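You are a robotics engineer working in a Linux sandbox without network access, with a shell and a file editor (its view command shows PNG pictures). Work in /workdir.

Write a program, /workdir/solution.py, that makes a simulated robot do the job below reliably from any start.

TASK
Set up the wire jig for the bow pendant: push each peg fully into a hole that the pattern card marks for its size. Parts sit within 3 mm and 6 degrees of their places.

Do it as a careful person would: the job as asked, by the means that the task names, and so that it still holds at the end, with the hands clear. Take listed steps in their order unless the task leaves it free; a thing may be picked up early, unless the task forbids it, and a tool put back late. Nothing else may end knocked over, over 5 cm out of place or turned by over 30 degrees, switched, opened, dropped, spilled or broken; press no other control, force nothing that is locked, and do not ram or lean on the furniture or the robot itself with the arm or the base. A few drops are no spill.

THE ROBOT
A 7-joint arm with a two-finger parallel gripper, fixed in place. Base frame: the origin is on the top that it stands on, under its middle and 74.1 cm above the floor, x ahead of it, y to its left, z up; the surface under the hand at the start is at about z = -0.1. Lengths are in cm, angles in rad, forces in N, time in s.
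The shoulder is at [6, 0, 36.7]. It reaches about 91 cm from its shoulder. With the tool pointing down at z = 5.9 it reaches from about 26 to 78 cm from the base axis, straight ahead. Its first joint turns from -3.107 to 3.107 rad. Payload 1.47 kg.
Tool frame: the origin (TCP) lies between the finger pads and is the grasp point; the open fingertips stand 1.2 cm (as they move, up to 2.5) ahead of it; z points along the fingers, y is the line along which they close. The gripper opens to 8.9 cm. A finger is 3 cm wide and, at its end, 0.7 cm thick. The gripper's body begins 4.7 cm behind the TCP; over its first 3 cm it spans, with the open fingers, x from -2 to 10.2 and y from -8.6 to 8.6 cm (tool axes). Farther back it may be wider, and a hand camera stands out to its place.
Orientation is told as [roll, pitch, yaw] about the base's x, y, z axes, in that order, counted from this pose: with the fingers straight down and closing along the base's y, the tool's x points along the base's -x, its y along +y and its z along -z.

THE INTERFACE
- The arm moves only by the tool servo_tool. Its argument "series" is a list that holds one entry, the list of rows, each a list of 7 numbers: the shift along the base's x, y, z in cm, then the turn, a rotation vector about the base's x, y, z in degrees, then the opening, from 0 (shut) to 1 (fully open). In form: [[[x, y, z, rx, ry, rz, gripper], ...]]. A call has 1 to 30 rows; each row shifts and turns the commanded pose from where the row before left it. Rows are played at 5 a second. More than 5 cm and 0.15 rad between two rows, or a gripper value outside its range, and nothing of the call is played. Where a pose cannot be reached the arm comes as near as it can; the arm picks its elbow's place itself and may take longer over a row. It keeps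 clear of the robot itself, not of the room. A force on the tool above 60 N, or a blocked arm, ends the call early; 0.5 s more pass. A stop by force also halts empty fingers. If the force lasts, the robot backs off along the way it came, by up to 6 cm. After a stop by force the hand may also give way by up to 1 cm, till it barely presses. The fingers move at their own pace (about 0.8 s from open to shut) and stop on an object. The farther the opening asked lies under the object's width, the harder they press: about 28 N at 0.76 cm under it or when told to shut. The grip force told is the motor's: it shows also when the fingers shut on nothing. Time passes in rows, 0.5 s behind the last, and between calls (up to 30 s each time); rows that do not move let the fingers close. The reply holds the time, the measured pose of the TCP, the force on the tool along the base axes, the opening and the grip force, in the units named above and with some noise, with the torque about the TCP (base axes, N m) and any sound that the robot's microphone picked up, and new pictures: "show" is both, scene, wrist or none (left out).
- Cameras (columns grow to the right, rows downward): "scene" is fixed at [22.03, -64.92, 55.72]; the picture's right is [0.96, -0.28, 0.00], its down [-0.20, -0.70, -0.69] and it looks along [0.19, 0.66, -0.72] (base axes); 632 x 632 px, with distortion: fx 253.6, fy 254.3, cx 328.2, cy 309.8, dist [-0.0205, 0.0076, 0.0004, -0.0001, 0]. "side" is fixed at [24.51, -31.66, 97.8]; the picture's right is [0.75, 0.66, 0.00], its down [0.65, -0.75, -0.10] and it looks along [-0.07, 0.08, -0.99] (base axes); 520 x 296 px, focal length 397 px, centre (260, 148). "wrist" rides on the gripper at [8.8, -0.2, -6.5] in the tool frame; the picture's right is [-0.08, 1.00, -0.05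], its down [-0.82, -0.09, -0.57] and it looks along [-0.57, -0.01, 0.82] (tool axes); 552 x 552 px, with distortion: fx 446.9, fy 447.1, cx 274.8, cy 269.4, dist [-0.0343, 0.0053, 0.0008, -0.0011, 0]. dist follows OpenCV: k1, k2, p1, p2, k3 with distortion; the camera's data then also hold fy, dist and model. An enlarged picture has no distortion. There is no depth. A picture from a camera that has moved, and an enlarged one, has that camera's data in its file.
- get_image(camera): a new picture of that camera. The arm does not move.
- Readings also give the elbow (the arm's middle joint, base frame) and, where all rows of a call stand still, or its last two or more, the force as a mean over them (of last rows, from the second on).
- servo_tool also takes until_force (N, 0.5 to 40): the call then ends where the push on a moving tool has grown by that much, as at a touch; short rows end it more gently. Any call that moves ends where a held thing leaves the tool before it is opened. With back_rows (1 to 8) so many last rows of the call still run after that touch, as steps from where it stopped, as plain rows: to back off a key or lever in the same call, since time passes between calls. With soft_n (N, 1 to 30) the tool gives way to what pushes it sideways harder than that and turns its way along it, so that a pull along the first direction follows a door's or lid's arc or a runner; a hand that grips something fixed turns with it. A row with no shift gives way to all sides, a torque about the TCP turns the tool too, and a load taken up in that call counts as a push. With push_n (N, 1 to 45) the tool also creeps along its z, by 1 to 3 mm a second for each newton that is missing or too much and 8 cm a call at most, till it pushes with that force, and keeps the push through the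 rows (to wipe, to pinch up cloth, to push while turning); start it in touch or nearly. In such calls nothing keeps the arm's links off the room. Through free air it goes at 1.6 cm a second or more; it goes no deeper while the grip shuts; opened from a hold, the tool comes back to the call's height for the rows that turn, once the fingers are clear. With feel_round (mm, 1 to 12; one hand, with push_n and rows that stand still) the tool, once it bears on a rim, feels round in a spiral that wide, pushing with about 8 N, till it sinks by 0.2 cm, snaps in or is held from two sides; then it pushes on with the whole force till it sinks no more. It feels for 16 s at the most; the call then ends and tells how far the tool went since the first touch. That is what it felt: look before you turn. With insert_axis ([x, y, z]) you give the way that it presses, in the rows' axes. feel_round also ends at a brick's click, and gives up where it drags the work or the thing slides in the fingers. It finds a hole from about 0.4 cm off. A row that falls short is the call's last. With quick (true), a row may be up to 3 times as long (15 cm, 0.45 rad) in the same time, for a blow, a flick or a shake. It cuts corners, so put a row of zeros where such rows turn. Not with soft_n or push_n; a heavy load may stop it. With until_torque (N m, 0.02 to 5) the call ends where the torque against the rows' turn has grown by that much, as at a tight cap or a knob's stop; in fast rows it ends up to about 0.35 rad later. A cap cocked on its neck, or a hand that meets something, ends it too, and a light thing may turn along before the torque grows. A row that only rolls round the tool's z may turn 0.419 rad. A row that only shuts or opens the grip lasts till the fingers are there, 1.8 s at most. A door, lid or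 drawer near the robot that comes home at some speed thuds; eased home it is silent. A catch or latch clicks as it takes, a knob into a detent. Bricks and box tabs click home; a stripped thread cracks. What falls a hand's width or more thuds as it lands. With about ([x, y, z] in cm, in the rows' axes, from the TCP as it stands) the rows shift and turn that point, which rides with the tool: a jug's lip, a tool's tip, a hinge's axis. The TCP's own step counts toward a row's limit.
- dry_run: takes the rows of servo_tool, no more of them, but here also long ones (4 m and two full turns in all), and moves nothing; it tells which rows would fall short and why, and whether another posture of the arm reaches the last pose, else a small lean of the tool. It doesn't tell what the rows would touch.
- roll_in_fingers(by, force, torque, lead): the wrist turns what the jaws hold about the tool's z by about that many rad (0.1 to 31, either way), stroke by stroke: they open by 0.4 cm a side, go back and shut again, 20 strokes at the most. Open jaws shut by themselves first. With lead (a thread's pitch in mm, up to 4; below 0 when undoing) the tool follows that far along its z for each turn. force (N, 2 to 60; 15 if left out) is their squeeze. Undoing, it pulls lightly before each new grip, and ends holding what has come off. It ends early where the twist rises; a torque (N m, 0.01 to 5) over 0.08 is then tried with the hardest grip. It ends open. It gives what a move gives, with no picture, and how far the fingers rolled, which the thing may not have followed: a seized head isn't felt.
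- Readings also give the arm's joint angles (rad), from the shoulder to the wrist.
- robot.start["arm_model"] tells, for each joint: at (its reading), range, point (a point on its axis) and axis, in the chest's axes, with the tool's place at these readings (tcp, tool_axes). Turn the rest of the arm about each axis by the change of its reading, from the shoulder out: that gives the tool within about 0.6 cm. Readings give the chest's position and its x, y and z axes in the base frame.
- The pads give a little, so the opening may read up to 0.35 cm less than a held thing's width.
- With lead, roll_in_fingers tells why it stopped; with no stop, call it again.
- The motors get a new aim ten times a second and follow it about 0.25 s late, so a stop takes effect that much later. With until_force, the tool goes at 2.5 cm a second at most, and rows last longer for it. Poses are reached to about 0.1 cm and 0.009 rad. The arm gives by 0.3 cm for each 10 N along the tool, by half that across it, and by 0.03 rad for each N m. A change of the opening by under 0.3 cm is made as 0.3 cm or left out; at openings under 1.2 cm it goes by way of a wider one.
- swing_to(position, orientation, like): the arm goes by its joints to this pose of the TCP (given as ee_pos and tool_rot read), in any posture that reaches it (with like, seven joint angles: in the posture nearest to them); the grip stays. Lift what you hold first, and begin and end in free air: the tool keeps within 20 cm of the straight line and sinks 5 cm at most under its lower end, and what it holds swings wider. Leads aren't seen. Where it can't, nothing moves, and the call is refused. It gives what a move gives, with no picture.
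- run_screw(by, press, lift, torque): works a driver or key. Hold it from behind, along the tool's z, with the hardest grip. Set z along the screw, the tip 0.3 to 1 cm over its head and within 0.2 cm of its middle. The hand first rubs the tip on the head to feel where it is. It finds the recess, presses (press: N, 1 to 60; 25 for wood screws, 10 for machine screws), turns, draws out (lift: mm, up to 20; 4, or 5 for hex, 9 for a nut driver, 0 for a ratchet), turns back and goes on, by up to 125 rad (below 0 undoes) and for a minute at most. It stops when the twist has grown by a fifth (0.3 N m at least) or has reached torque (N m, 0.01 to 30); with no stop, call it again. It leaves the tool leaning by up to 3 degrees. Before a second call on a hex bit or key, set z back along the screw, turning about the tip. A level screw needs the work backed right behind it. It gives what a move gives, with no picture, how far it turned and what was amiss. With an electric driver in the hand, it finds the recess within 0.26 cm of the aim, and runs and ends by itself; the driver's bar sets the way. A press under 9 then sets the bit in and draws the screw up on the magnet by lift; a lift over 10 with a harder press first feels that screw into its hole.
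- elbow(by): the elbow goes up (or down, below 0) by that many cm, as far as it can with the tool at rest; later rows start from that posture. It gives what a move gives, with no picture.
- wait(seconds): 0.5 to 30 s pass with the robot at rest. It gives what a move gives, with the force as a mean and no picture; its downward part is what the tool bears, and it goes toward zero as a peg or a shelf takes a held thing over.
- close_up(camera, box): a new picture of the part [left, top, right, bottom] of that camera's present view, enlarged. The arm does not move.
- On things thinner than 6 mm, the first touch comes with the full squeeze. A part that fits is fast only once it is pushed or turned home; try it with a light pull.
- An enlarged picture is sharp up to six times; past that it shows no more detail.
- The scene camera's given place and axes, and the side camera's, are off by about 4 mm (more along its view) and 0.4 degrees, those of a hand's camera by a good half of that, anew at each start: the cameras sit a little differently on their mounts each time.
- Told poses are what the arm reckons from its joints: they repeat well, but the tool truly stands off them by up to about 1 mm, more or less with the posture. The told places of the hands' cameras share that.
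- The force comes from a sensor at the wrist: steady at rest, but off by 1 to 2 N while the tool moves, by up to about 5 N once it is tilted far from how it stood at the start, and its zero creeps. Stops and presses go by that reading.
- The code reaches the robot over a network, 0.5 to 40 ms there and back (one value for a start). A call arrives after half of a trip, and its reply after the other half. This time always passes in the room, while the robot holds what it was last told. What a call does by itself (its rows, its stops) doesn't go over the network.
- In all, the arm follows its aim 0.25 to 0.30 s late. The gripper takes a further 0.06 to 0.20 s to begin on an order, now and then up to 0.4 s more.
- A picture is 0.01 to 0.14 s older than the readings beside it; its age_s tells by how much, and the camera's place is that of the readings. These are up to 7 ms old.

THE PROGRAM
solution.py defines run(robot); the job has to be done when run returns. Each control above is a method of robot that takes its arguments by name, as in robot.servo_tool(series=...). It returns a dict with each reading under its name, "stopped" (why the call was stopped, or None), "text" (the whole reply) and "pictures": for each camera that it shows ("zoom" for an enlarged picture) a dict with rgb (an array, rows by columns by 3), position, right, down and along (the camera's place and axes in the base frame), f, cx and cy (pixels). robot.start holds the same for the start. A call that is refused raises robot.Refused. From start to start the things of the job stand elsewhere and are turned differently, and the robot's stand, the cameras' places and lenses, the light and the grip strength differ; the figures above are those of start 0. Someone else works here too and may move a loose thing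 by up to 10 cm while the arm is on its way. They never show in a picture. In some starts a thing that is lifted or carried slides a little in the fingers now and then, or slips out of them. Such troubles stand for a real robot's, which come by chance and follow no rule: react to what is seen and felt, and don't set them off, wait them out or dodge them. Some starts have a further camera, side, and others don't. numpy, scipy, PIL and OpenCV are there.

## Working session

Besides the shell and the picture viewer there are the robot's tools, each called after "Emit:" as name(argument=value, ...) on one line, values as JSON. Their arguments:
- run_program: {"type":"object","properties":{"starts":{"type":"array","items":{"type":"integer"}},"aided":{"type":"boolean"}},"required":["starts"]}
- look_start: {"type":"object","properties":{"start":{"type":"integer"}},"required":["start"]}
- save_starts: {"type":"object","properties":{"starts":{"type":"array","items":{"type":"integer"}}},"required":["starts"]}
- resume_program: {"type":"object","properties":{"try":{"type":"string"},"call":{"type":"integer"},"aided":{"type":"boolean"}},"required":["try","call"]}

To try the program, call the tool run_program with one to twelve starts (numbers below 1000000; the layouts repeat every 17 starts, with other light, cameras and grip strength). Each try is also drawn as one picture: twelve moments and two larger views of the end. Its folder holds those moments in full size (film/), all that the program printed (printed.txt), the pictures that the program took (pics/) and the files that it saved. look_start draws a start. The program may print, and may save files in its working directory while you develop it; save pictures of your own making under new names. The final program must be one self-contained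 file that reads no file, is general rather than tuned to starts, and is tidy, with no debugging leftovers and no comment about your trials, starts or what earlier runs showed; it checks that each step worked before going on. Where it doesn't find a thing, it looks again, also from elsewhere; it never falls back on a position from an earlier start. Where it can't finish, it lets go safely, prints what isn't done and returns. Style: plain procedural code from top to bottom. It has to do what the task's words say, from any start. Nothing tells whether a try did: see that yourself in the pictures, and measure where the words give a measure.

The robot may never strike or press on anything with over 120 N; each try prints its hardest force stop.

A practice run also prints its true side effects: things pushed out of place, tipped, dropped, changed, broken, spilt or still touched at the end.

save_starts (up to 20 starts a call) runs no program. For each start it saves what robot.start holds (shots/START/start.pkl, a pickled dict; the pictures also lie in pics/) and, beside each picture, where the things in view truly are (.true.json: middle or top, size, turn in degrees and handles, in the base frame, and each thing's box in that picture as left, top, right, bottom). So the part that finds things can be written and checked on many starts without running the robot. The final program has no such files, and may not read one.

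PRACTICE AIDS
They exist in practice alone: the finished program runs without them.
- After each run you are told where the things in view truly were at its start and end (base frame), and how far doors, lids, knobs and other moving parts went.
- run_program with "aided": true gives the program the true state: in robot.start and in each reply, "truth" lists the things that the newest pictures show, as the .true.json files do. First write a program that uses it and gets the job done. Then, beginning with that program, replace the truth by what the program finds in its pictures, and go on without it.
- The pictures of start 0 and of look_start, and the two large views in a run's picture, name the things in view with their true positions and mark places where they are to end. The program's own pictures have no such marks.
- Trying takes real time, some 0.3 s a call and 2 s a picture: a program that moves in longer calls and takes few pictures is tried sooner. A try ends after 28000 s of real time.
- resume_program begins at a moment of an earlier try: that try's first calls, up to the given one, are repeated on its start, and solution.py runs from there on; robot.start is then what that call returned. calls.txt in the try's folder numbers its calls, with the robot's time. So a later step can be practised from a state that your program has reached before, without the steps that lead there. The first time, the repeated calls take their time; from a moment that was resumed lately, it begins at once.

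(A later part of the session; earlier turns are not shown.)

```bash
cd /workdir && ls && wc -l src/*.py && cat mk.sh && cat src/p0_head.py src/p1*.py
```

```text
__pycache__
bak
dev
dump.py
ed.py
fin.py
lg.sh
m.png
m2.png
m_scene.png
m_wrist.png
mk.sh
mont.py
pics
res.py
runs
shots
solution.py
src
start0
sum.py
t.py
t2.py
t3.py
t4.py
  142 src/p0_head.py
  291 src/p1_arm.py
  128 src/p2_cam.py
  223 src/p3_grid.py
   71 src/p4_jig.py
  338 src/p5_see.py
  260 src/p6_plan.py
  122 src/p7_survey.py
  345 src/p8_act.py
 1920 total
#!/bin/sh
# usage: mk.sh [dev file]
cat src/p*.py dev/hooks.py $@ > solution.py
"""Set up the wire jig: put every peg into a hole that the pattern card marks for its size.

Lengths are in cm, angles in rad, forces in N; places are in the base frame.
"""
import itertools
import math
from types import SimpleNamespace as Record

import cv2
import numpy as np
from scipy.optimize import least_squares
from scipy.spatial.transform import Rotation

UP = np.array([0.0, 0.0, 1.0])
TOOL_DOWN = np.diag([-1.0, 1.0, -1.0])

# Elbow up, with the wrist turned outward or, to get close to the base, inward.
POSTURES = np.array([[0, 0.3, 0, 2.0, 0, 0.7, 0], [0, 0.3, 0, 2.6, 2.7, -0.3, 0]])

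# The gripper.
FULL_WIDTH = 8.87
SHUT = 0.3
PAD_HALF = 1.5
PAD_END = 2.52
HOVER = 5.0  # height over a grip from which the hand comes straight down
LET_GO = 0.6  # how far the fingers open to leave a peg
PUSH_LEAN = 0.52  # the arm gives outward under a load, so a straight push is aimed inward

# The kit's proportions. Its real size is these times world.scale, which is measured.
SMALL, MEDIUM, LARGE = range(3)
SIZE_NAMES = ("small", "medium", "large")
HEAD_RADII = (0.6, 0.8, 1.1)
HEAD_LENGTH = 2.0
PIN_RADIUS = 0.3
PIN_LENGTH = 0.9
BEVEL = 0.06  # round the top of a head
CHAMFER = 0.11  # round the tip of a pin
MOUTH_DEPTH = 0.12  # a pin that is this far in stands in the hole by itself
PITCH = 2.2
PLATE_SIZE = np.array([23.1, 14.45, 1.6])
BLOCK_SIZE = np.array([19.5, 9.65, 1.8])
ANVIL_SIZES = np.outer([0.92, 0.96, 1.0, 1.04, 1.08], [9.0, 9.0, 2.7])
CARD_PITCH = 3.4
CARD_SLOPE = math.radians(60)
CARD_HEIGHT = 27.0

# The hole grid in pitches from its middle: columns 1 to 9 along x, rows A to E down y.
HOLE_NAMES = [row + str(column) for row in "ABCDE" for column in range(1, 10)]
GRID = np.array([[x, y, 0.0] for y in range(2, -3, -1) for x in range(-4, 5)])

# Where to look for pegs, from the plate's middle along the bench and toward the card.
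SURVEY_RINGS = (
    np.array([(-14, -10), (-25, -12), (-36, -8), (-36, 7), (-25, 10), (-14, 9),
              (14, 9), (25, 10), (36, 7), (36, -8), (25, -12), (14, -10)]),
    np.array([(0, 10), (0, -22), (-15, -24), (-30, -24), (-46, -16), (-50, -3), (-48, 12),
              (48, 12), (50, -3), (46, -16), (30, -24), (15, -24)]))

# Where to try for a hole that the pin has missed: along the pads, and across them.
HOLE_SEARCHES = (np.array([(0, 0), (0.22, 0), (-0.22, 0), (0, 0.2), (0, -0.2)]),
                 np.array([(0, 0), (0.42, 0), (-0.42, 0), (0.2, 0.2), (-0.2, 0.2), (-0.2, -0.2),
                           (0.2, -0.2)]))

# Ways to change five numbers by one step, for the searches that fit an outline.
NUDGES = np.array(list(itertools.product((0.0, -1.0, 1.0), repeat=5)))
FEW_NUDGES = NUDGES[np.count_nonzero(NUDGES, axis=1) < 3]
# The pieces of a cylinder's outline; those that run across its own body count less.
OUTLINE_WEIGHTS = np.repeat([1.0, 0.3, 1.0], [8, 8, 20])

arm = Record()
world = Record()


# ---------------------------------------------------------------- geometry

def norm(v):
    return np.linalg.norm(v, axis=-1)


def unit(v):
    return v / np.maximum(norm(v), 1e-9)[..., None]


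def turn(vector):
    return Rotation.from_rotvec(vector).as_matrix()


def turn_between(first, second):
    """The rotation vector that takes the first axes to the second."""
    return Rotation.from_matrix(second @ np.swapaxes(first, -1, -2)).as_rotvec()


def turn_onto(first, second):
    """The least turn that takes one direction to another."""
    hinge = np.cross(first, second)
    return turn(unit(hinge) * math.atan2(norm(hinge), first @ second))


def yawed(yaw, slope=0.0):
    return turn([0, 0, yaw]) @ turn([slope, 0, 0])


def heading(angle):
    return np.stack([np.cos(angle), np.sin(angle), np.zeros_like(angle)], -1)


def circle(count):
    return np.arange(count) * 2 * math.pi / count


def lattice(*values):
    return np.array(list(itertools.product(*values)), float)


def box(centre, half, axes=np.eye(3), is_round=False):
    """A box, or with is_round a cylinder about the third of its axes."""
    return Record(centre=np.array(centre, float), half=np.array(half, float), axes=axes,
                  is_round=is_round)


def corners(solid):
    return solid.centre + (lattice((-1, 1), (-1, 1), (-1, 1)) * solid.half) @ solid.axes.T


def distance_to(solid, points):
    local = np.abs((points - solid.centre) @ solid.axes)
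    if solid.is_round:
        local[..., 0] = local[..., 1] = np.hypot(local[..., 0], local[..., 1])
    over = (local - solid.half)[..., int(solid.is_round):]
    return norm(np.maximum(over, 0)) + np.minimum(over.max(-1), 0)


def hidden(points, eye, solids):
    """Which of the points lie behind one of the boxes, as seen from the eye."""
    result = np.zeros(np.broadcast(points, eye).shape[:-1], bool)
    for solid in solids:
        start = (points - solid.centre) @ solid.axes
        way = (eye - points) @ solid.axes + 1e-9
        low, high = (-solid.half - start) / way, (solid.half - start) / way
        enter, leave = np.minimum(low, high).max(-1), np.maximum(low, high).min(-1)
        result |= (enter < leave) & (leave > 0) & (enter < 1)
    return result


# ---------------------------------------------------------------- the arm and what it may hit

def set_up_arm(robot):
    start = robot.start
    model, chest = start["arm_model"], np.array(start["chest position"])
    arm.robot = robot
    arm.rest = np.array(model["at"])
    arm.limits = np.array(model["range"]) + [0.16, -0.16]
    arm.limits[1, 0] = -0.6  # the elbow stays over the stand, as a wall may be close behind
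    arm.limits[3] = 0.62, model["range"][3][1] - 0.05  # it may fold, but is never quite straight
    arm.pivots = np.array(model["point"]) + chest
    arm.hinges = unit(np.array(model["axis"]))
    arm.rest_position = np.array(model["tcp"]) + chest
    arm.rest_axes = np.array(model["tool_axes"]).T
    arm.opening = FULL_WIDTH
    arm.held = None
    take_readings(start)
    camera = start["pictures"]["wrist"]
    arm.lens = (camera["position"] - arm.position) @ arm.axes
    arm.lens_axes = arm.axes.T @ np.array([camera["right"], camera["down"], camera["along"]]).T
    arm.lens_shift, arm.lens_turn = np.zeros(3), np.eye(3)


def take_readings(reply):
    arm.position = np.array(reply["ee_pos"], float)
    arm.axes = Rotation.from_euler("xyz", reply["tool_rot"]).as_matrix() @ TOOL_DOWN
    arm.joints = np.array(reply["joint angles"], float)
    arm.width = reply["gripper_width"]
    arm.force = np.array(reply.get("mean force", reply["wrist_force"]), float)
    return reply


def forward(joints):
    """Tool places, tool axes, joint places and joint axes for rows of joint angles."""
    spin, shift = np.tile(np.eye(3), (len(joints), 1, 1)), np.zeros((len(joints), 3))
    pivots, hinges = [], []
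    for pivot, hinge, angles in zip(arm.pivots, arm.hinges, (joints - arm.rest).T):
        pivots.append(spin @ pivot + shift)
        hinges.append(spin @ hinge)
        spin = spin @ turn(angles[:, None] * hinge)
        shift = pivots[-1] - spin @ pivot
    return (spin @ arm.rest_position + shift, spin @ arm.rest_axes,
            np.stack(pivots, 1), np.stack(hinges, 1))


def inverse(positions, axes, near=None, posture=POSTURES[0]):
    """Joint angles for rows of tool poses, in that posture or near given ones, and which fit."""
    joints = np.array(np.broadcast_to(posture if near is None else near, (len(positions), 7)))
    if near is None:
        wrist = positions - 24.7 * axes[:, :, 2] - arm.pivots[0]
        joints[:, 0] = np.arctan2(wrist[:, 1], wrist[:, 0])
        left = np.swapaxes(forward(joints)[1], 1, 2) @ axes
        joints[:, 6] = np.arctan2(left[:, 1, 0] - left[:, 0, 1], left[:, 0, 0] + left[:, 1, 1])
    for _ in range(30):
        ease = np.tile([1, 1, 0.3, 1, 0.7, 1, 1], (len(joints), 1))
        ease[(joints[..., None] == arm.limits).any(-1)] = 0.1
        reached, reached_axes, pivots, hinges = forward(joints)
        error = np.hstack([(positions - reached) / 30, turn_between(reached_axes, axes)])
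        effect = np.dstack([np.cross(hinges, reached[:, None] - pivots) / 30, hinges])
        effect = effect * ease[..., None]
        damped = np.swapaxes(effect, 1, 2) @ effect + 5e-4 * np.eye(6)
        step = (effect @ np.linalg.solve(damped, error[..., None]))[..., 0] * ease
        joints += step / np.maximum(1, np.abs(step).max(1, keepdims=True) / 0.4)
        joints[:, :6] = np.clip(joints[:, :6], *arm.limits[:6].T)
    if near is None:
        joints[:, 6] = (joints[:, 6] + math.pi) % (2 * math.pi) - math.pi
    at_ease = (np.abs(joints[:, 2]) < np.where(np.abs(joints[:, 4]) > 2.8, 1.4, 0.65)) & (joints[:, 5] > -0.5)
    fits = (np.abs(joints[:, 6]) < arm.limits[6, 1]) & (norm(error) < 0.002) & at_ease
    return np.clip(joints, *arm.limits.T), fits


def finger_boxes(width):
    """Pads and their backing in the tool frame; the fingers draw back as they open."""
    end = PAD_END - 5.87 + math.sqrt(5.87 ** 2 - (width / 2 - 0.8) ** 2)
    return [part for side in (-1, 1) for part in (
        box([0, side * (width / 2 + 0.35), end - 2.0], [PAD_HALF, 0.35, 2.0]),
        box([0, side * (width / 2 + 1.0), end - 2.4], [0.9, 0.3, 1.6]))]


def finger_balls(width, spacing=0.5):
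    """Points on the fingers, as rows of x, y, z and a radius of nought."""
    points = []
    for part in finger_boxes(width):
        along_x, along_z = (np.linspace(-h, h, int(2 * h / spacing) + 2) for h in part.half[::2])
        points.append(part.centre + lattice(along_x, (-part.half[1], part.half[1]), along_z))
    return np.pad(np.vstack(points), ((0, 0), (0, 1)))


def hand_balls(width):
    """Balls (x, y, z, radius) that cover the links, the body, the wrist and the camera."""
    balls = [[x, side * (width / 2 + out), z + width / 12, 1.3] for x in (-0.7, 0.7)
             for side in (-1, 1) for out, z in ((0.9, -2.4), (2.5, -3.8), (4.3, -4.9))]
    balls += [[0, y, z, radius] for y in (-3.8, 0, 3.8) for z, radius in ((-6.5, 3.1), (-9.5, 3.6))]
    balls += [[0, 0, -13, 5.2], [0, 0, -17, 6], [0, 0, -22, 5.5], [0, 0, -27, 6]]
    balls += [[-4, 0, -8.8, 2.8], [-4, 0, -11, 2.8], [6.3, 0, -10.5, 2.0]]
    balls += [[*(arm.lens - 1.3 * arm.lens_axes[:, 2]), 3.2]]
    return np.array(balls)


def stand_solids():
    """The robot's own stand: slab, foot, column and camera pole."""
    return [box([0.2, 4.2, 8.4], [14, 17.5, 1.8]), box([0, 0, 3], [14, 14, 4], is_round=True),
            box([6, 0, 26], [7, 7, 17], is_round=True),
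            box([-10, 17, 60], [4.5, 4.5, 55], is_round=True)]


def card_solids():
    """The card with its prop, the wall and shelves behind it, and walls to either side."""
    card = world.card
    if card is None:
        return [box([0, 0, 0], [200, 200, CARD_HEIGHT])]
    level = yawed(card.yaw)
    half = np.array([6.2, 4.45, 2.5]) * card.pitch
    robot_at = (arm.pivots[0] - world.plate.middle) @ level[:, 0]
    sides = [box(world.plate.middle + side * (max(52, side * robot_at + 19) + 20) * level[:, 0],
                 [20, 90, 120], level) for side in (-1, 1)]
    return [box(card.middle + card.axes @ [0, -0.25 * card.pitch, -half[2]], half, card.axes),
            box(card.middle + level @ [0, 30, 0], [90, 20, 120], level),
            box(card.middle + level @ [0, 10, 85], [90, 25, 30], level)] + sides


def plate_solid():
    half = PLATE_SIZE * world.scale / 2
    return box(world.plate.middle - half[2] * UP, half, world.plate.axes)


def all_peg_solids(but=None):
    pegs = world.loose + [seated(hole) for hole in world.placed]
    return [solid for peg in pegs if peg is not but for solid in peg_solids(peg)]


def obstacles(but=None):
    """All that the arm may hit, with the table last."""
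    solids = stand_solids() + card_solids() + world.blocks + world.clutter + all_peg_solids(but)
    if world.plate is not None:
        solids.append(plate_solid())
    return solids + [box([0, 0, world.table - 50], [200, 200, 50])]


def gap_of(points, radii, solids, enough=4.0):
    """The least gap between each row of balls and the solids, counted up to enough."""
    gap = np.full(len(points), enough)
    middle = points.mean(1)
    spread = (norm(points - middle[:, None]) + radii).max(1)
    for solid in solids:
        near = distance_to(solid, middle) - spread < gap
        if near.any():
            gap[near] = np.minimum(gap[near], (distance_to(solid, points[near]) - radii).min(1))
    return gap


def tool_gap(balls, positions, axes, solids):
    """The least gap to the solids of balls that ride with the tool, for rows of tool poses."""
    batches = np.array_split(np.arange(len(axes)), 1 + len(axes) * len(balls) // 200000)
    return np.hstack([gap_of(positions[rows, None] + balls[:, :3] @ np.swapaxes(axes[rows], 1, 2),
                             balls[:, 3], solids) for rows in batches])


def body_gap(joints, width, solids):
    """The least gap of the hand's body and the forearm to the solids and to each other."""
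    positions, axes, pivots, _ = forward(joints)
    balls = hand_balls(width)
    hand = positions[:, None] + balls[:, :3] @ np.swapaxes(axes, 1, 2)
    shares = np.linspace(0, 1, 7)[:, None]
    forearm = pivots[:, 3:4] * (1 - shares) + pivots[:, 4:5] * shares
    return np.min([gap_of(hand, balls[:, 3], solids), gap_of(forearm, 7.0, solids),
                   norm(forearm - hand[:, -1:]).min(1) - 9.0], 0)


# ---------------------------------------------------------------- moving

def play(rows, **options):
    series = [[[float(v) for v in row] + [float(arm.opening / FULL_WIDTH)] for row in rows]]
    return take_readings(arm.robot.servo_tool(series=series, **options))


def rest(rows=1, **options):
    return play([np.zeros(6)] * rows, **options)


def set_opening(width):
    if width != arm.opening:
        arm.opening = width
        rest(3)


def move_by(shift, spin=np.zeros(3), step=2.0, **options):
    """Move the tool in a straight line; tell whether the move ran to its end."""
    count = max(math.ceil(norm(shift) / step), math.ceil(norm(spin) / 0.1), 1)
    count = min(count, 30)
    return not play([np.r_[shift, np.degrees(spin)] / count] * count, **options)["stopped"]


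def move_to(position, axes, **options):
    return move_by(position - arm.position, turn_between(arm.axes, axes), **options)


def settle(position, axes):
    """Close in on a pose until the tool is within a fraction of a millimetre of it."""
    for _ in range(4):
        if norm((position - arm.position) * [1, 1, 0.5]) < 0.035:
            break
        move_to(position, axes)
    return norm(position - arm.position) < 0.2


def gaps_at(joints, width, solids):
    """Tool places, and the gaps that the fingers with their peg and the rest of the arm keep."""
    positions, axes, _, _ = forward(joints)
    gap = tool_gap(finger_balls(width, 1.5), positions, axes, solids)
    if arm.held is not None:
        # A peg is never carried over the card, whose slope would send it rolling if it fell.
        over_card = box(world.card.middle, [21, 8, 100], yawed(world.card.yaw))
        peg = np.array([[*arm.held.middle, 1.4], [*tip_of(arm.held), 0.2]])
        gap = np.minimum(gap, tool_gap(peg, positions, axes, solids + [over_card]))
    return positions, np.column_stack([gap, body_gap(joints, width, solids)])


def straightened(first, second):
    """Joint angles half way between two postures, with the tool on the straight line."""
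    joints = np.linspace(first, second, 3)
    places, axes, _, _ = forward(joints)
    return inverse(places[::2].mean(0, keepdims=True), axes[1:2], joints[1])[0][0]


def plan_way(goal):
    """Joint angles to pass on the way to the goal: direct, or raised at either end."""
    solids = obstacles() + [box([0, 0, world.table], [200, 200, 2.9])]
    ends = np.array([arm.joints, goal])
    end_places, end_gaps = gaps_at(ends, arm.width, solids)

    def is_clear(first, second):
        count = 6 + int(np.abs(second - first).max() / 0.04)
        places, gaps = gaps_at(np.linspace(first, second, count), arm.width, solids)
        near_ends = end_gaps - 0.3 + norm(places[:, None] - end_places)[..., None] * 0.1
        return (gaps >= np.minimum(near_ends.min(1), (1.8, 1.5))).all()

    def link(first, second):
        if is_clear(first, second):
            return [first, second]
        middle = straightened(first, second)
        return [first, middle, second] if is_clear(first, middle) and is_clear(middle, second) else None

    axes, outward = forward(ends)[1], (end_places - arm.pivots[0]) * [1, 1, 0]
    uprighting = np.cross(axes[:, :, 2], -UP)
    stops, way = ([arm.joints], [goal]), link(*ends)
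    for share, end in itertools.product(np.linspace(0.22, 1, 20) ** 2, (0, 1)):
        if way:
            return [joints for joints in way if norm(joints - ends).min() > 0] + [goal]
        aside = world.dice.uniform(-1, 1, 3) * [18, 18, 0]
        raised = end_places + share * (30 * UP + aside + share * (36 * unit(outward) - outward))
        raised[:, 2] = np.minimum(raised[:, 2], 38)
        stop = inverse(raised, turn(share * uprighting) @ axes, ends)[0][end]
        if is_clear(ends[end], stop):
            stops[end].append(stop)
            links = (link(other, stop) if end else link(stop, other) for other in stops[1 - end])
            way = next(filter(None, links), None)
    return None


def swing_step(goal, position, axes):
    """One short swing or, if the robot finds none, the same way in small straight moves."""
    angles = Rotation.from_matrix(axes @ TOOL_DOWN).as_euler("xyz")
    try:
        return not take_readings(arm.robot.swing_to(
            position=position.tolist(), orientation=angles.tolist(), like=goal.tolist()))["stopped"]
    except arm.robot.Refused:
        trace("REFUSED", sys.exc_info()[1], goal.round(2), arm.joints)  # DEV
        count = 2 + int(np.abs(goal - arm.joints).max() / 0.2)
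        places, all_axes, _, _ = forward(np.linspace(arm.joints, goal, count)[1:])
        places[-1], all_axes[-1] = position, axes
        return all(move_to(place, place_axes) and norm(place - arm.position) < 1
                   for place, place_axes in zip(places, all_axes))


def swing(goal, position=None, axes=None):
    """Go by the joints to a posture, ending on the exact pose if one is given."""
    pieces = 1 + int(np.abs(goal - arm.joints)[:6].max() / 0.9)
    stops = np.linspace(arm.joints, goal, pieces + 1)[1:]
    places, all_axes, _, _ = forward(stops)
    if position is not None:
        places[-1], all_axes[-1] = position, axes
    return all(map(swing_step, stops, places, all_axes)) and norm(arm.position - places[-1]) < 0.5


def travel(position, axes, joints):
    """Take the tool through free air to a pose; tell whether it got there."""
    way = plan_way(joints)
    if way is None or len(way) > 1: trace("  way", way and [forward(w[None])[0][0].round() for w in way])  # DEV
    return way is not None and all(map(swing, way[:-1])) and swing(joints, position, axes)
```

```bash
cd /workdir && cat src/p2*.py src/p3*.py
```

```text
# ---------------------------------------------------------------- the hand camera

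def eye_of(shot):
    """A picture's camera place and axes, with the mount's measured error taken out."""
    return shot.position + shot.axes @ arm.lens_shift, shot.axes @ arm.lens_turn


def project(shot, points):
    eye, axes = eye_of(shot)
    local = (points - eye) @ axes
    depth = np.maximum(local[..., 2], 0.3)
    x, y = local[..., 0] / depth, local[..., 1] / depth
    k1, k2, p1, p2 = shot.dist[:4]
    r2 = np.minimum(x * x + y * y, 1.6)
    bulge = 1 + k1 * r2 + k2 * r2 * r2
    bent = np.stack([x * bulge + 2 * p1 * x * y + p2 * (r2 + 2 * x * x),
                     y * bulge + 2 * p2 * x * y + p1 * (r2 + 2 * y * y)], -1)
    return bent * shot.focal + shot.centre


def sample(image, pixels):
    """The image's values at the pixels; nought outside it."""
    flat = np.clip(pixels, -9, 9999).reshape(-1, 2).astype(np.float32)
    padded = np.pad(flat, ((0, 256 - len(flat) % 256), (0, 0))).reshape(-1, 256, 2)
    values = cv2.remap(image, padded, None, cv2.INTER_LINEAR)
    return values.reshape(-1, *image.shape[2:])[:len(flat)].reshape(
        pixels.shape[:-1] + image.shape[2:])


def in_view(shot, pixels):
    return sample(shot.clear, pixels) > 252


def colour_at(shot, pixels):
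    """Red, green and blue on a log scale, on which differences don't depend on the light."""
    return np.log(sample(shot.image, pixels) + 12.0)


def grey_at(shot, pixels):
    return colour_at(shot, pixels).mean(-1)


def blur(image, sigma):
    return cv2.GaussianBlur(image, (0, 0), sigma)


def paint(image, shot, points, value, margin=0):
    """Fill the outline that the points have in the picture."""
    pixels = np.clip(project(shot, points), -2e4, 2e4)
    hull = cv2.convexHull(np.round(pixels).astype(np.int32))
    cv2.fillConvexPoly(image, hull, value)
    if margin:
        cv2.polylines(image, [hull], True, value, 2 * margin)


def edge_field(colour):
    """For each pixel the doubled angle of its edge, as a vector that is longest on the edge."""
    dx, dy = (cv2.Scharr(colour, -1, *order, scale=1 / 32) for order in ((1, 0), (0, 1)))
    field = np.dstack([(dy * dy - dx * dx).sum(2), -2 * (dx * dy).sum(2)])
    power = (dx * dx + dy * dy).sum(2) + 1e-9
    ridge = power / cv2.dilate(power, np.ones((3, 3), np.uint8))
    return field * ((0.6 + 0.4 * ridge) / (power + 4 * np.median(power) + 1e-4))[..., None]


def make_shot(picture):
    shot = Record(position=np.array(picture["position"]),
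                  axes=np.array([picture["right"], picture["down"], picture["along"]]).T,
                  focal=np.array([picture["f"], picture.get("fy", picture["f"])]),
                  centre=np.array([picture["cx"], picture["cy"]]),
                  dist=picture.get("dist", np.zeros(5)))
    shot.tool_axes = shot.axes @ arm.lens_axes.T
    shot.tool = shot.position - shot.tool_axes @ arm.lens
    shot.image = blur(picture["rgb"].astype(np.uint8), 0.7)
    colour = np.log(blur(picture["rgb"].astype(np.float32), 0.7) + 12)
    shot.edges = edge_field(colour)
    shot.wide_edges = 1.4 * blur(shot.edges, 1.3)
    shot.clear = np.full(colour.shape[:2], 255, np.uint8)
    parts = [corners(part) for part in finger_boxes(arm.width)]
    link = np.array([[x, arm.width / 2 + y, parts[0][:, 2].max() + z] for x in (-1.3, 1.3)
                     for y, z in ((0.3, -3.1), (1.3, -3.1), (3.0, -6.5), (0.3, -6.5))])
    for points in parts + [link, link * [1, -1, 1]]:
        paint(shot.clear, shot, shot.tool + points @ shot.tool_axes.T, 0, 5)
    shot.usual = np.median(colour[shot.clear > 0][::50], axis=0)
    return shot


def take_shot():
    picture = rest(show="wrist")["pictures"]["wrist"]
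    keep(picture)  # DEV
    return make_shot(picture)


def look_at(target, distance, along=-UP, unlike=()):
    """Take a picture of the target from about that distance and way, unlike the given ones."""
    yaws, tilts, rolls, stretches = lattice(
        circle(20), (-0.8, -0.5, -0.25, 0, 0.2, 0.4), (0, -0.4, 0.4), (1, 1.2, 1.5)).T
    axes = Rotation.from_euler("ZYX", np.column_stack([yaws, tilts, rolls])).as_matrix() @ TOOL_DOWN
    sight = axes @ arm.lens_axes @ unit(np.array([0, -0.12, 1]))
    eyes = target - distance * stretches[:, None] * sight
    positions = eyes - axes @ arm.lens
    joints, fits = inverse(positions, axes)
    fits[fits] = (gaps_at(joints[fits], FULL_WIDTH, obstacles())[1] > (3.5, 1.5)).all(1)
    if world.card is not None:
        fits &= ~hidden(target + UP, eyes, stand_solids()[:1] + card_solids()[:1])
    cost = (6 * norm(sight - unit(along)) + 5 * stretches + 0.8 * ((rolls != 0) | (tilts < -0.5))
            + np.abs(joints - arm.joints) @ [0.2, 0.2, 0.2, 0.2, 0.4, 0.2, 0.15])
    for shot in unlike:
        cost += 20 * np.maximum(0.45 - norm(sight - unit(target - shot.position)), 0)
    for index in [i for i in np.argsort(cost) if fits[i]][:6]:
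        if travel(positions[index], axes[index], joints[index]):
            if arm.held is None:
                set_opening(FULL_WIDTH)
            return take_shot()
    return None


def look_around():
    """Pictures all round the hand, from above everything that stands on the table."""
    outward = arm.position - arm.pivots[0]
    facing = math.atan2(outward[1], outward[0])
    if arm.joints[1] > 0.1:
        swing(np.array([facing - arm.joints[2], 0, arm.joints[2], 1.95, 0, 1.25, arm.joints[6]]))
    for angle in (facing, facing - math.copysign(0.6, facing)):
        side = math.copysign(1, arm.joints[6])
        for roll in (2.8, 2.1, 1.4, -2.8, -2.1, -1.4, -0.7, 0.0, 0.7):
            if swing(np.array([angle, -0.42, 0, 2.35, 0, 1.21, side * roll])):
                yield take_shot()

# ---------------------------------------------------------------- the plate and the card

def flat_points(middle, axes, half, step):
    """A raster of points on the plane through middle that the first two axes span."""
    x, y = np.meshgrid(*(np.arange(-h, h + step / 2, step) for h in half))
    return middle + x[..., None] * axes[:, 0] + y[..., None] * axes[:, 1]


def peaks(values, reach, least):
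    """Rows and columns of the local maxima of at least that height, highest first."""
    tops = cv2.dilate(values, np.ones((2 * reach + 1, 2 * reach + 1), np.uint8))
    rows, columns = np.nonzero((values == tops) & (values > least))
    order = np.argsort(-values[rows, columns])
    return rows[order], columns[order]


def dark_spots(shot, middle, axes, half, pitch):
    """Small dark spots on a plane, in pitches along its axes."""
    points = flat_points(middle, axes, half, pitch / 16)
    pixels = project(shot, points)
    grey = blur(grey_at(shot, pixels) * in_view(shot, pixels), 1.1)
    ring = np.min([np.roll(grey, np.round(5 * way[:2]).astype(int), (0, 1))
                   for way in heading(circle(12))], 0)
    depth = blur(np.maximum(ring - grey, 0), 1.2) * in_view(shot, pixels)
    return ((points[peaks(depth, 5, 0.04)] - middle) @ axes)[:400, :2] / pitch


def warp(homography, points):
    return cv2.perspectiveTransform(points[..., :2].reshape(-1, 1, 2).astype(float),
                                    homography).reshape(points.shape[:-1] + (2,))


def grow_lattice(spots, seed):
    """The square lattice through one spot: its homography, its spots and their cells."""
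    offsets = spots - spots[seed]
    near = offsets[np.abs(norm(offsets) - 1) < 0.25]
    pairs = [(a, b) for a in near for b in near if np.linalg.det(unit(np.array([a, b]))) > 0.96]
    if len(near) < 3 or not pairs:
        return None
    homography = np.vstack([np.column_stack([*pairs[0], spots[seed]]), [0, 0, 1]])
    for reach in (1.5, 2.5, 4.5, 9.5, 9.5):
        places = warp(np.linalg.inv(homography), spots)
        cells = np.round(places)
        members = (norm(places - cells) < 0.13) & (np.abs(cells).max(1) < reach)
        if members.sum() < min(4 * reach, 18):
            return None
        homography = cv2.findHomography(cells[members], spots[members])[0]
        if homography is None or np.linalg.cond(homography) > 1e7:
            return None
    return homography, members, cells[members]


def best_window(shot, to_pixels, cells):
    """Which 9 by 5 cells of a lattice are the grid: dots inside, labels along two sides."""
    def patches(places, half):
        pixels = to_pixels(places[..., None, :] + lattice(*[np.linspace(-half, half, 7)] * 2))
        grey = grey_at(shot, pixels)
        return grey - grey.mean(-1, keepdims=True), in_view(shot, pixels).all(-1)

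    dot = np.median(patches(cells, 0.24)[0], axis=0)
    rim = np.array([(x, -3) for x in range(-4, 5)] + [(-5, y) for y in range(-2, 3)])
    layout = np.vstack([GRID[:, :2], rim, -rim])
    counts = [len(GRID), len(rim), len(rim)]
    worth = np.repeat([[1, -1, 0], [-1, -1, 0.5], [-1, 0.5, -0.5]], counts, axis=0)
    ranked = []
    for quarter, x, y in lattice(range(4), range(-5, 6), range(-5, 6)):
        spin = yawed(quarter * math.pi / 2)[:2, :2]
        if (np.abs((cells - (x, y)) @ spin) < (4.5, 2.5)).all(1).sum() < max(16, 0.6 * len(cells)):
            continue
        grey, seen = patches(layout @ spin.T + (x, y), 0.24)
        ink = patches(np.clip(layout, (-4.87, -2.9), (4.87, 2.9)) @ spin.T + (x, y), 0.17)[0]
        is_blank = np.ptp(ink, axis=1) < 0.25 * np.ptp(dot)
        is_blank[:len(GRID)] &= np.ptp(grey[:len(GRID)], axis=1) < 0.25 * np.ptp(dot)
        kind = np.where(is_blank, 1, np.where(unit(grey) @ unit(dot) > 0.72, 0, 2))
        ranked.append((worth[np.arange(len(kind)), kind] @ seen, GRID[:, :2] @ spin.T + (x, y)))
    ranked.sort(key=lambda entry: -entry[0])
    if not ranked or ranked[0][0] < 16 or (ranked[1:] and ranked[0][0] - ranked[1][0] < 4):
        return None
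    return ranked[0][1]


def find_grid(shot, middle, axes, half, pitch):
    """Pixels of the 9 by 5 dots of a labelled grid that lies near the given plane, or None."""
    def to_pixels(cells):
        return project(shot, middle + pitch * warp(homography, cells) @ axes[:, :2].T)

    spots = dark_spots(shot, middle, axes, half, pitch)
    used = np.zeros(len(spots), bool)
    for seed in range(len(spots)):
        grown = None if used[seed] else grow_lattice(spots, seed)
        if grown is not None:
            homography, members, cells = grown
            used |= members
            window = best_window(shot, to_pixels, cells)
            if window is not None:
                return to_pixels(window)
    return None


def grid_record(numbers, slope=0.0):
    x, y, z, yaw, pitch = numbers
    grid = Record(middle=np.array([x, y, z]), yaw=yaw, pitch=pitch, slope=slope,
                  axes=yawed(yaw, slope))
    grid.holes = grid.middle + pitch * GRID @ grid.axes.T
    return grid


def fit_grid(guess, sightings, free):
    """Fit the free ones of x, y, z, yaw and pitch to rows of (shot, which dots, pixels)."""
    numbers = np.array([*guess.middle, guess.yaw, guess.pitch])

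    def misses(values):
        numbers[free] = values
        holes = grid_record(numbers, guess.slope).holes
        return np.concatenate([(project(shot, holes[which]) - pixels).ravel()
                               for shot, which, pixels in sightings])

    numbers[free] = least_squares(misses, numbers[free], loss="soft_l1", f_scale=0.5).x
    return grid_record(numbers, guess.slope)


def sight_dots(shot, grid):
    """The exact middles of those dots that show about where the grid has them."""
    offsets = flat_points(np.zeros(3), grid.axes, (0.3, 0.3), 0.025).reshape(-1, 3)
    inner, ring = offsets[norm(offsets) < 0.24], offsets[np.abs(norm(offsets) - 0.28) < 0.02]
    places = grid.holes.copy()
    for _ in range(4):
        ring_pixels = project(shot, places[:, None] + grid.pitch * ring)
        around = grey_at(shot, ring_pixels)
        grey = grey_at(shot, project(shot, places[:, None] + grid.pitch * inner))
        dark = np.median(around, axis=1)[:, None] - grey
        full = np.clip(0.5 * np.percentile(dark, 80, axis=1), 0.08, 0.4)[:, None]
        weight = np.clip(1.5 * dark / full - 0.5, 0, 1)
        places += grid.pitch * (weight @ inner) / (weight.sum(1)[:, None] + 1)
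    good = (in_view(shot, ring_pixels).all(1) & (around.std(1) < 0.07)
            & (np.abs(weight.mean(1) - 0.45) < 0.3) & (norm(places - grid.holes) < 0.25 * grid.pitch))
    return shot, good, project(shot, places[good])


def rim_fits(plate, shots):
    """Whether the plate's rim matches better there than it would with the holes counted wrongly."""
    rim = rim_of(PLATE_SIZE * [1, 1, 0] / PITCH / 2) + lattice((0, -1, 1), (0, -1, 1), [0])[:, None]
    paths = plate.middle + plate.pitch * rim @ plate.axes.T
    return np.argmax(sum(edge_match(shot, paths, roughly=True).sum(1) for shot in shots)) == 0


def find_plate(shot):
    """The plate anywhere in the picture, or None. One picture tells its height only roughly."""
    known = world.plate
    height, pitch = (1.2, 0.97 * PITCH) if known is None else (known.middle[2], known.pitch)
    eye, axes = eye_of(shot)
    reach = (eye[2] - height) / max(-axes[2, 2], 0.6)
    middle = np.r_[(eye + reach * axes[:, 2])[:2], height]
    pixels = find_grid(shot, middle, np.eye(3), (reach, reach), pitch)
    if pixels is None:
        return None
    rough = [(shot, slice(None), pixels)]
    plate = min((fit_grid(grid_record([*middle, yaw, pitch]), rough, [0, 1, 3]) for yaw in circle(3)),
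                key=lambda fit: norm(project(shot, fit.holes) - pixels).sum())
    plate = fit_grid(plate, rough, [0, 1, 2, 3])
    sighting = sight_dots(shot, plate)
    if sighting[1].sum() < 12 or abs(plate.middle[2] - height) > 5:
        return None
    plate = fit_grid(plate, [sighting], [0, 1, 2, 3])
    return plate if rim_fits(plate, [shot]) else None


def calibrate(shots, felt_height=None):
    """From views of the plate from all sides: its exact place and size, and the camera's mount."""
    found = [(shot, plate) for shot, plate in zip(shots, map(find_plate, shots)) if plate]
    way = sum(plate.axes[:, 0] for _, plate in found)
    sightings = [sight_dots(shot, plate) for shot, plate in found if plate.axes[:, 0] @ way > 1.5]
    if len(sightings) < 4:
        return False

    def misses(values):
        arm.lens_shift, arm.lens_turn = values[5:8], turn(values[8:])
        world.plate = grid_record(values[:5])
        off_height = 0 if felt_height is None else (values[2] - felt_height) / 0.003
        return np.concatenate([(project(shot, world.plate.holes[which]) - pixels).ravel()
                               for shot, which, pixels in sightings]
                              + [values[5:8] / 0.3, values[8:] / 0.005, [off_height]])

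    guess = np.r_[world.plate.middle, math.atan2(way[1], way[0]), world.plate.pitch, np.zeros(6)]
    left = np.abs(misses(least_squares(misses, guess, loss="soft_l1", x_scale="jac").x))
    trace("calibrated", len(sightings), round(np.percentile(left, 90), 2), arm.lens_shift, np.degrees(turn_between(np.eye(3), arm.lens_turn)), world.plate.middle, round(world.plate.pitch / PITCH, 3))  # DEV
    if np.percentile(left, 90) > 2:
        misses(guess)
        return False
    world.scale = world.plate.pitch / PITCH
    world.table = world.plate.middle[2] - PLATE_SIZE[2] * world.scale
    return True


def find_card(shot, guess):
    pixels = find_grid(shot, guess.middle, guess.axes, (40, 24), CARD_PITCH)
    if pixels is None:
        return None
    card = fit_grid(guess, [(shot, slice(None), pixels)], [0, 1, 2, 3])
    return card if np.median(norm(project(shot, card.holes) - pixels)) < 3 else None


def read_pattern(shot, card):
    """The size marked for each hole: gold is small, black is medium and white is large."""
    def ring_colour(radius):
        ring = radius * card.pitch * heading(circle(24)) @ card.axes.T
        return np.median(colour_at(shot, project(shot, card.holes[:, None] + ring)), axis=1)

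    if not in_view(shot, project(shot, card.holes)).all():
        return {}
    paper = ring_colour(0.62)
    mark = ring_colour(0.2) - paper
    outline = np.min([ring_colour(r).mean(1) for r in (0.46, 0.48, 0.5, 0.52)], 0) - paper.mean(1)
    pattern = {}
    for hole, (red, green, blue) in enumerate(mark):
        if red - blue > 0.35:
            pattern[hole] = SMALL
        elif green < -0.4:
            pattern[hole] = MEDIUM
        elif green - outline[hole] > 0.1:
            pattern[hole] = LARGE
    return pattern
```

```bash
cd /workdir && cat src/p6*.py
```

```text
# ---------------------------------------------------------------- planning grips

def pads_beyond(middles, ways):
    """How far the pads reach from points in given directions, all in the tool frame."""
    ends = np.array([[-PAD_HALF, 0, PAD_END], [PAD_HALF, 0, PAD_END]])
    return ((ends - middles[..., None, :]) * ways[..., None, :]).sum(-1).max(-1)


def pin_free(middles, axes):
    """How far the pin of a held peg stands out below the pads once the peg is upright."""
    free = (HEAD_LENGTH / 2 + PIN_LENGTH) * world.scale - pads_beyond(middles, -axes)
    return np.where((axes[..., 2] < -0.6) & (axes[..., 0] > -0.63), free, -1.0)


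def pad_cover(points):
    """1 for points well within the pads' faces, falling to 0 near their edges."""
    margin = np.minimum(PAD_HALF - np.abs(points[..., 0]), PAD_END - points[..., 2])
    return np.clip((margin - 0.15) / 0.4, 0, 1)


def reachable(positions, axes, width, solids):
    """Joint angles over the poses, and a cost that is endless where the hand can't come down."""
    joints, costs = np.zeros((len(axes), 7)), np.full(len(axes), np.inf)
    left = np.ones(len(axes), bool)
    for posture in POSTURES:
        if left.any():
            low, fits = inverse(positions[left], axes[left], posture=posture)
            high, fits_high = inverse(positions[left] + HOVER * UP, axes[left], low)
            gap = np.minimum(body_gap(low, width, solids), body_gap(high, width, solids))
            fits &= fits_high & (gap > 0.4) & (np.abs(high - low).max(1) < 0.8)
            cost = (0.4 * np.maximum(2 - gap, 0) + np.maximum(np.abs(low[:, 6]) - 2.6, 0)
                    + np.maximum(0.9 - low[:, 3], 0) + np.maximum(np.abs(low[:, 4]) - 1.6, 0)
                    + 0.05 * norm(high - arm.joints))
            joints[left], costs[left] = high, np.where(fits, cost, np.inf)
            left = np.isinf(costs) & (norm((positions - arm.pivots[0])[:, :2]) < 30)
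    return joints, costs


def crowding(positions, axes, width, solids):
    """A cost for fingers that come close to the solids, endless where they'd touch."""
    balls = finger_balls(width, 0.4)
    gap = tool_gap(balls[balls[:, 2] > -0.6], positions, axes, solids)
    return np.where(gap > 0.08, 6 * np.maximum(0.65 - gap, 0) ** 2, np.inf)


def solids_round(peg):
    """All solids but the peg and the floor under it."""
    return [solid for solid in obstacles(but=peg) if corners(solid)[:, 2].max() > peg.middle[2] - 0.45
            or distance_to(solid, np.r_[peg.middle[:2], solid.centre[2]]) > 0]


def grip_turns(peg):
    """Tool axes that close the pads on the head's sides or, if it lies, on the peg's ends."""
    if abs(peg.axis[2]) > 0.99:
        rows = lattice(circle(24), np.radians(range(-63, 64, 7)), [0])
    else:
        yaws = math.atan2(peg.axis[1], peg.axis[0]) + circle(4)
        rows = lattice(yaws[::2], np.radians(range(-64, 65, 4)), (0, -0.15, 0.15, -0.3, 0.3))
        if abs(peg.axis[2]) < 0.12:
            rows = np.vstack([rows, lattice(yaws[1::2], np.radians(range(-56, 57, 8)), [0])])
    return (turn(rows[:, 2:] * peg.axis) @ turn(rows[:, :1] * UP)
            @ turn(rows[:, 1:2] * [0, 1, 0]) @ TOOL_DOWN)


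def drop_to_lie(radius, middles, axes):
    """How far the pads reach below a held peg that is laid down; endless if it can't be."""
    down = unit(UP - axes[..., 2:] * axes)
    can_lie = (down[..., 2] > 0.5) & (down[..., 0] < 0.6)
    return np.where(can_lie, pads_beyond(middles, down) - radius, np.inf)


def hold_cost(peg, middles, axes):
    """A cost for ways to hold a peg: least if it's firm and the pin can go straight in."""
    shifts = np.linspace(-0.47, 0.47, 20) * HEAD_LENGTH * world.scale
    contact = sum(pad_cover(middles + shift * axes) for shift in shifts) / len(shifts)
    free, drop = pin_free(middles, axes), drop_to_lie(peg.radius, middles, axes)
    next_step = np.select([free > 0.5, free > 0.2, drop < 0.6, axes[:, 2] > 0.9],
                          [1.5 * np.maximum(1.3 - free, 0), 4, 5 + 3 * np.maximum(drop + 0.1, 0), 9],
                          np.inf)
    by_ends = (np.abs(axes[:, 1]) > 0.9) * (2 - 3 * np.minimum(drop, 0))
    return (np.where(contact > 0.05, 5 * np.maximum(0.65 - contact, 0) ** 2, np.inf) + next_step
            + 0.3 * np.abs(middles[:, 0]) + by_ends)


def plan_grip(peg):
    """The best way to take hold of a peg, or None."""
    solids, turns = obstacles(but=peg), grip_turns(peg)
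    turn_costs = reachable(peg.middle - 2.6 * turns[:, :, 2] + UP, turns, 3.0, solids)[1]
    turn_costs += norm(turns[:, :2, 2]) + 4 * np.abs(turns[:, 2, 1])
    for middle, axes in world.failed_grips:
        if norm(middle - peg.middle) < 1.5:
            turn_costs += 2.5 * (norm(turn_between(turns, axes)) < 0.4)
    seats = lattice(np.linspace(-2.2, 2.2, 23), [0], np.arange(1.3, 3.5, 0.07))
    which = np.repeat(np.flatnonzero(np.isfinite(turn_costs)), len(seats))
    axes, middles = turns[which], np.resize(seats, (len(which), 3))
    held_axes = peg.axis @ axes
    middles[:, 1] = held_axes[:, 1] * PIN_LENGTH * world.scale / 2
    positions = peg.middle - (axes @ middles[..., None])[..., 0]
    widths = np.where(np.abs(held_axes[:, 1]) > 0.9,
                      (HEAD_LENGTH + PIN_LENGTH) * world.scale, 2 * peg.radius)
    lowest = (peg.middle[2] - pads_beyond(middles, -axes[:, 2])
              - np.abs(axes[:, 2, 1]) * (widths / 2 + 1.1))
    costs = turn_costs[which] + hold_cost(peg, middles, held_axes)
    costs[lowest < floor_under(peg.middle[None])[0] + 0.04] = np.inf
    order, around, best = np.argsort(costs)[:np.isfinite(costs).sum()], solids_round(peg), None
    for batch in np.array_split(order, 1 + len(order) // 300):
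        if not len(batch) or (best and best.cost < costs[batch[0]] + 0.1):
            break
        for width, slack in itertools.product(set(widths[batch]), (1.0, 0.7, 0.45)):
            rows = batch[widths[batch] == width]
            totals = (costs[rows] + 1.5 * (1 - slack)
                      + crowding(positions[rows], axes[rows], width + slack, around))
            better = totals < (best.cost if best else np.inf)
            if better.any():
                rows, totals = rows[better], totals[better]
                joints, reach = reachable(positions[rows], axes[rows], width + slack, solids)
                index = np.argmin(np.where(np.isfinite(reach), totals, np.inf))
                if np.isfinite(reach[index]):
                    best = Record(position=positions[rows[index]], axes=axes[rows[index]],
                                  joints=joints[index], width=width, opening=width + slack,
                                  cost=totals[index])
    return best


def pushing_poses(peg, balls):
    """Poses in which the shut fingers would be in a peg's place and clear of all else."""
    rows = world.dice.uniform(-1, 1, (80000, 5)) * [math.pi, 1.1, 0.85, 2.0, 2.0]
    axes = Rotation.from_euler("ZYX", rows[:, :3]).as_matrix() @ TOOL_DOWN
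    ends = np.vstack([corners(part) for part in finger_boxes(SHUT)])
    heights = floor_under(peg.middle[None]) + 0.15 - (axes[:, 2] @ ends.T).min(1)
    positions = np.column_stack([peg.middle[:2] + rows[:, 3:] - PAD_END * axes[:, :2, 2], heights])
    fit = np.flatnonzero(tool_gap(hand_balls(SHUT), positions, axes, obstacles(but=peg)) > 0.5)[:3000]
    fit = fit[tool_gap(balls, positions[fit], axes[fit], peg_solids(peg)) < -0.25]
    fit = fit[tool_gap(balls, positions[fit], axes[fit], solids_round(peg)) > 0.3]
    return positions[fit], axes[fit]


def plan_nudge(peg):
    """A level stroke of the shut fingers that pushes a boxed-in peg into the open, or None."""
    balls, solids, around = finger_balls(SHUT), obstacles(but=peg), solids_round(peg)
    positions, axes = pushing_poses(peg, balls)
    shifts = np.vstack([length * heading(circle(60)) for length in (2, 3.5, 5, 7)])
    paths = peg.middle + np.linspace(0, 1, 8)[:, None] * shifts[:, None]
    shifts = shifts[(gap_of(paths, 0.0, around) > gap_of(paths[:, :1], 0.0, around, 1.5) - 0.1)
                    & (np.ptp(floor_under(paths), axis=1) == 0)]
    if not len(axes) or not len(shifts):
        return None
    which, shifts = world.dice.integers(len(axes), size=3000), world.dice.choice(shifts, 3000)
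    starts = positions[which] - world.dice.uniform(1.5, 5, (3000, 1)) * unit(shifts)
    axes, goals = axes[which], (peg.middle + shifts)[:, None]
    run_ups = tool_gap(balls, starts, axes, peg_solids(peg))
    strokes = shifts + run_ups[:, None] * unit(shifts)
    costs = (norm(axes[:, :2, 2]) + 0.1 * norm(strokes) + 0.1 * norm(goals[:, 0] - world.plate.middle)
             - gap_of(goals, 0.0, around, 3.0) - gap_of(goals + 5 * UP, 0.0, around, 6.0))
    for share in np.linspace(0, 1, 6):
        costs += crowding(starts + share * strokes, axes, SHUT, around)
    fit = np.flatnonzero(np.isfinite(costs) & (run_ups > 0.3))
    joints, reach = reachable(starts[fit], axes[fit], SHUT, solids)
    end_joints, end_reach = reachable(starts[fit] + strokes[fit], axes[fit], SHUT, solids)
    costs = np.where(norm(end_joints - joints) < 1, costs[fit] + reach + end_reach, np.inf)
    trace("  nudges", len(positions), len(fit), np.isfinite(costs).sum())  # DEV
    if np.isinf(costs).all():
        return None
    best = fit[np.argmin(costs)]
    return Record(position=starts[best], axes=axes[best], joints=joints[np.argmin(costs)],
                  stroke=strokes[best])


def poses_for(held, axis, middles, count=24):
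    """Tool poses, turned all round, that have the held peg at these places and at that slant."""
    tilt = turn_onto(TOOL_DOWN @ held.axis, axis)
    axes = np.tile(turn(circle(count)[:, None] * UP) @ tilt @ TOOL_DOWN, (len(middles), 1, 1))
    return np.repeat(middles, count, axis=0) - axes @ held.middle, axes


def seated(hole):
    middle = world.plate.holes[hole] + HEAD_LENGTH * world.scale / 2 * UP
    return make_peg(world.pattern[hole], middle, UP)


def open_holes(size):
    return [hole for hole, marked in world.pattern.items()
            if marked == size and hole not in world.placed]


def free_holes(size):
    """The open holes for that size on which no stray peg lies."""
    strays = [solid for peg in world.loose for solid in peg_solids(peg)]
    return [hole for hole in open_holes(size) if all(
        distance_to(solid, seated(hole).middle - 0.3 * UP) > seated(hole).radius for solid in strays)]


def plan_insertion(holes):
    """The hole that the held peg gets to best, with the tool's pose over it, or None."""
    positions, axes = poses_for(arm.held, UP, [seated(hole).middle for hole in holes])
    joints, costs = reachable(positions, axes, arm.width + LET_GO, obstacles())
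    costs += crowding(positions, axes, arm.width + LET_GO, all_peg_solids() + card_solids())
    costs += np.repeat([world.failed_holes.count(hole) for hole in holes], len(costs) // len(holes))
    best = np.argmin(costs)
    if np.isinf(costs[best]):
        return None
    return Record(hole=holes[best * len(holes) // len(costs)], position=positions[best],
                  axes=axes[best], joints=joints[best])


def plan_press(hole):
    """The pose with the shut fingertips on a seated peg; if need be, leaning on one's edge."""
    for lean in (0, 0.2, 0.4):
        axis, touch = turn([lean, 0, 0]) @ -UP, np.array([0, -0.85 * (lean > 0), PAD_END])
        under_tips = make_peg(SMALL, touch - HEAD_LENGTH * world.scale / 2 * axis, axis)
        positions, axes = poses_for(under_tips, UP, [seated(hole).middle])
        joints, costs = reachable(positions, axes, SHUT, obstacles())
        best = np.argmin(costs + 0.3 * norm(joints - arm.joints))
        if np.isfinite(costs[best]):
            return Record(position=positions[best], axes=axes[best], joints=joints[best])
    return None


def bare_spots():
    """Spots on the table that have nothing near them and look plain all round."""
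    spots = flat_points(world.plate.middle, world.plate.axes, (48, 28), 4.0).reshape(-1, 3)
    spots[:, 2] = world.table
    spots = spots[gap_of(spots[:, None], 0.0, obstacles()[:-1], 6.0) > 5]
    patches = spots[:, None] + flat_points(np.zeros(3), np.eye(3), (4, 4), 0.5).reshape(-1, 3)
    plain, views = np.zeros((2,) + patches.shape[:2])
    for shot in world.shots:
        seen, pixels = shows(shot, patches, screens()), project(shot, patches)
        tint = colour_at(shot, pixels) - shot.usual
        plain += (seen & (norm(sample(blur(shot.edges, 2.5), pixels)) < 0.3)
                  & (np.abs(tint[..., 0] - tint[..., 2]) < 0.2))
        views += seen
    return spots[(plain > 0.5 * views).mean(1) > 0.97]


def plan_set_down():
    """Where to stand or lay the held peg so that it can be gripped better, or None."""
    held, spots, solids = arm.held, bare_spots(), obstacles()
    if not len(spots):
        return None
    if pin_free(held.middle, held.axis) > 0.15:
        axis = UP
    elif held.axis[2] > 0.9:
        axis = -UP
    else:
        axis = unit(TOOL_DOWN @ held.axis * [1, 1, 0])
    positions, axes = poses_for(held, axis, spots + max(depths_of(held.radius, axis)) * UP, 12)
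    joints, costs = reachable(positions, axes, arm.width + LET_GO, solids)
    middles, ways = positions + axes @ held.middle, axes @ held.axis
    next_axes = (turn(np.arctan2(ways[:, 1:2], ways[:, :1]) * UP)
                 @ turn([0, 0 if axis[2] > 0 else 1.05, 0]) @ TOOL_DOWN)
    next_costs = reachable(middles - 3 * next_axes[:, :, 2] + UP, next_axes, 3.0, solids)[1]
    costs += 2 * np.minimum(next_costs, 3) + world.dice.uniform(0, 0.2, len(costs))
    costs += 0.02 * (norm(positions - arm.position) + norm(middles - world.plate.middle))
    best = np.argmin(costs)
    trace("  set down", len(spots), middles[best], ways[best], costs[best], next_costs[best])  # DEV
    if np.isinf(costs[best]):
        return None
    return Record(position=positions[best], axes=axes[best], joints=joints[best])
```

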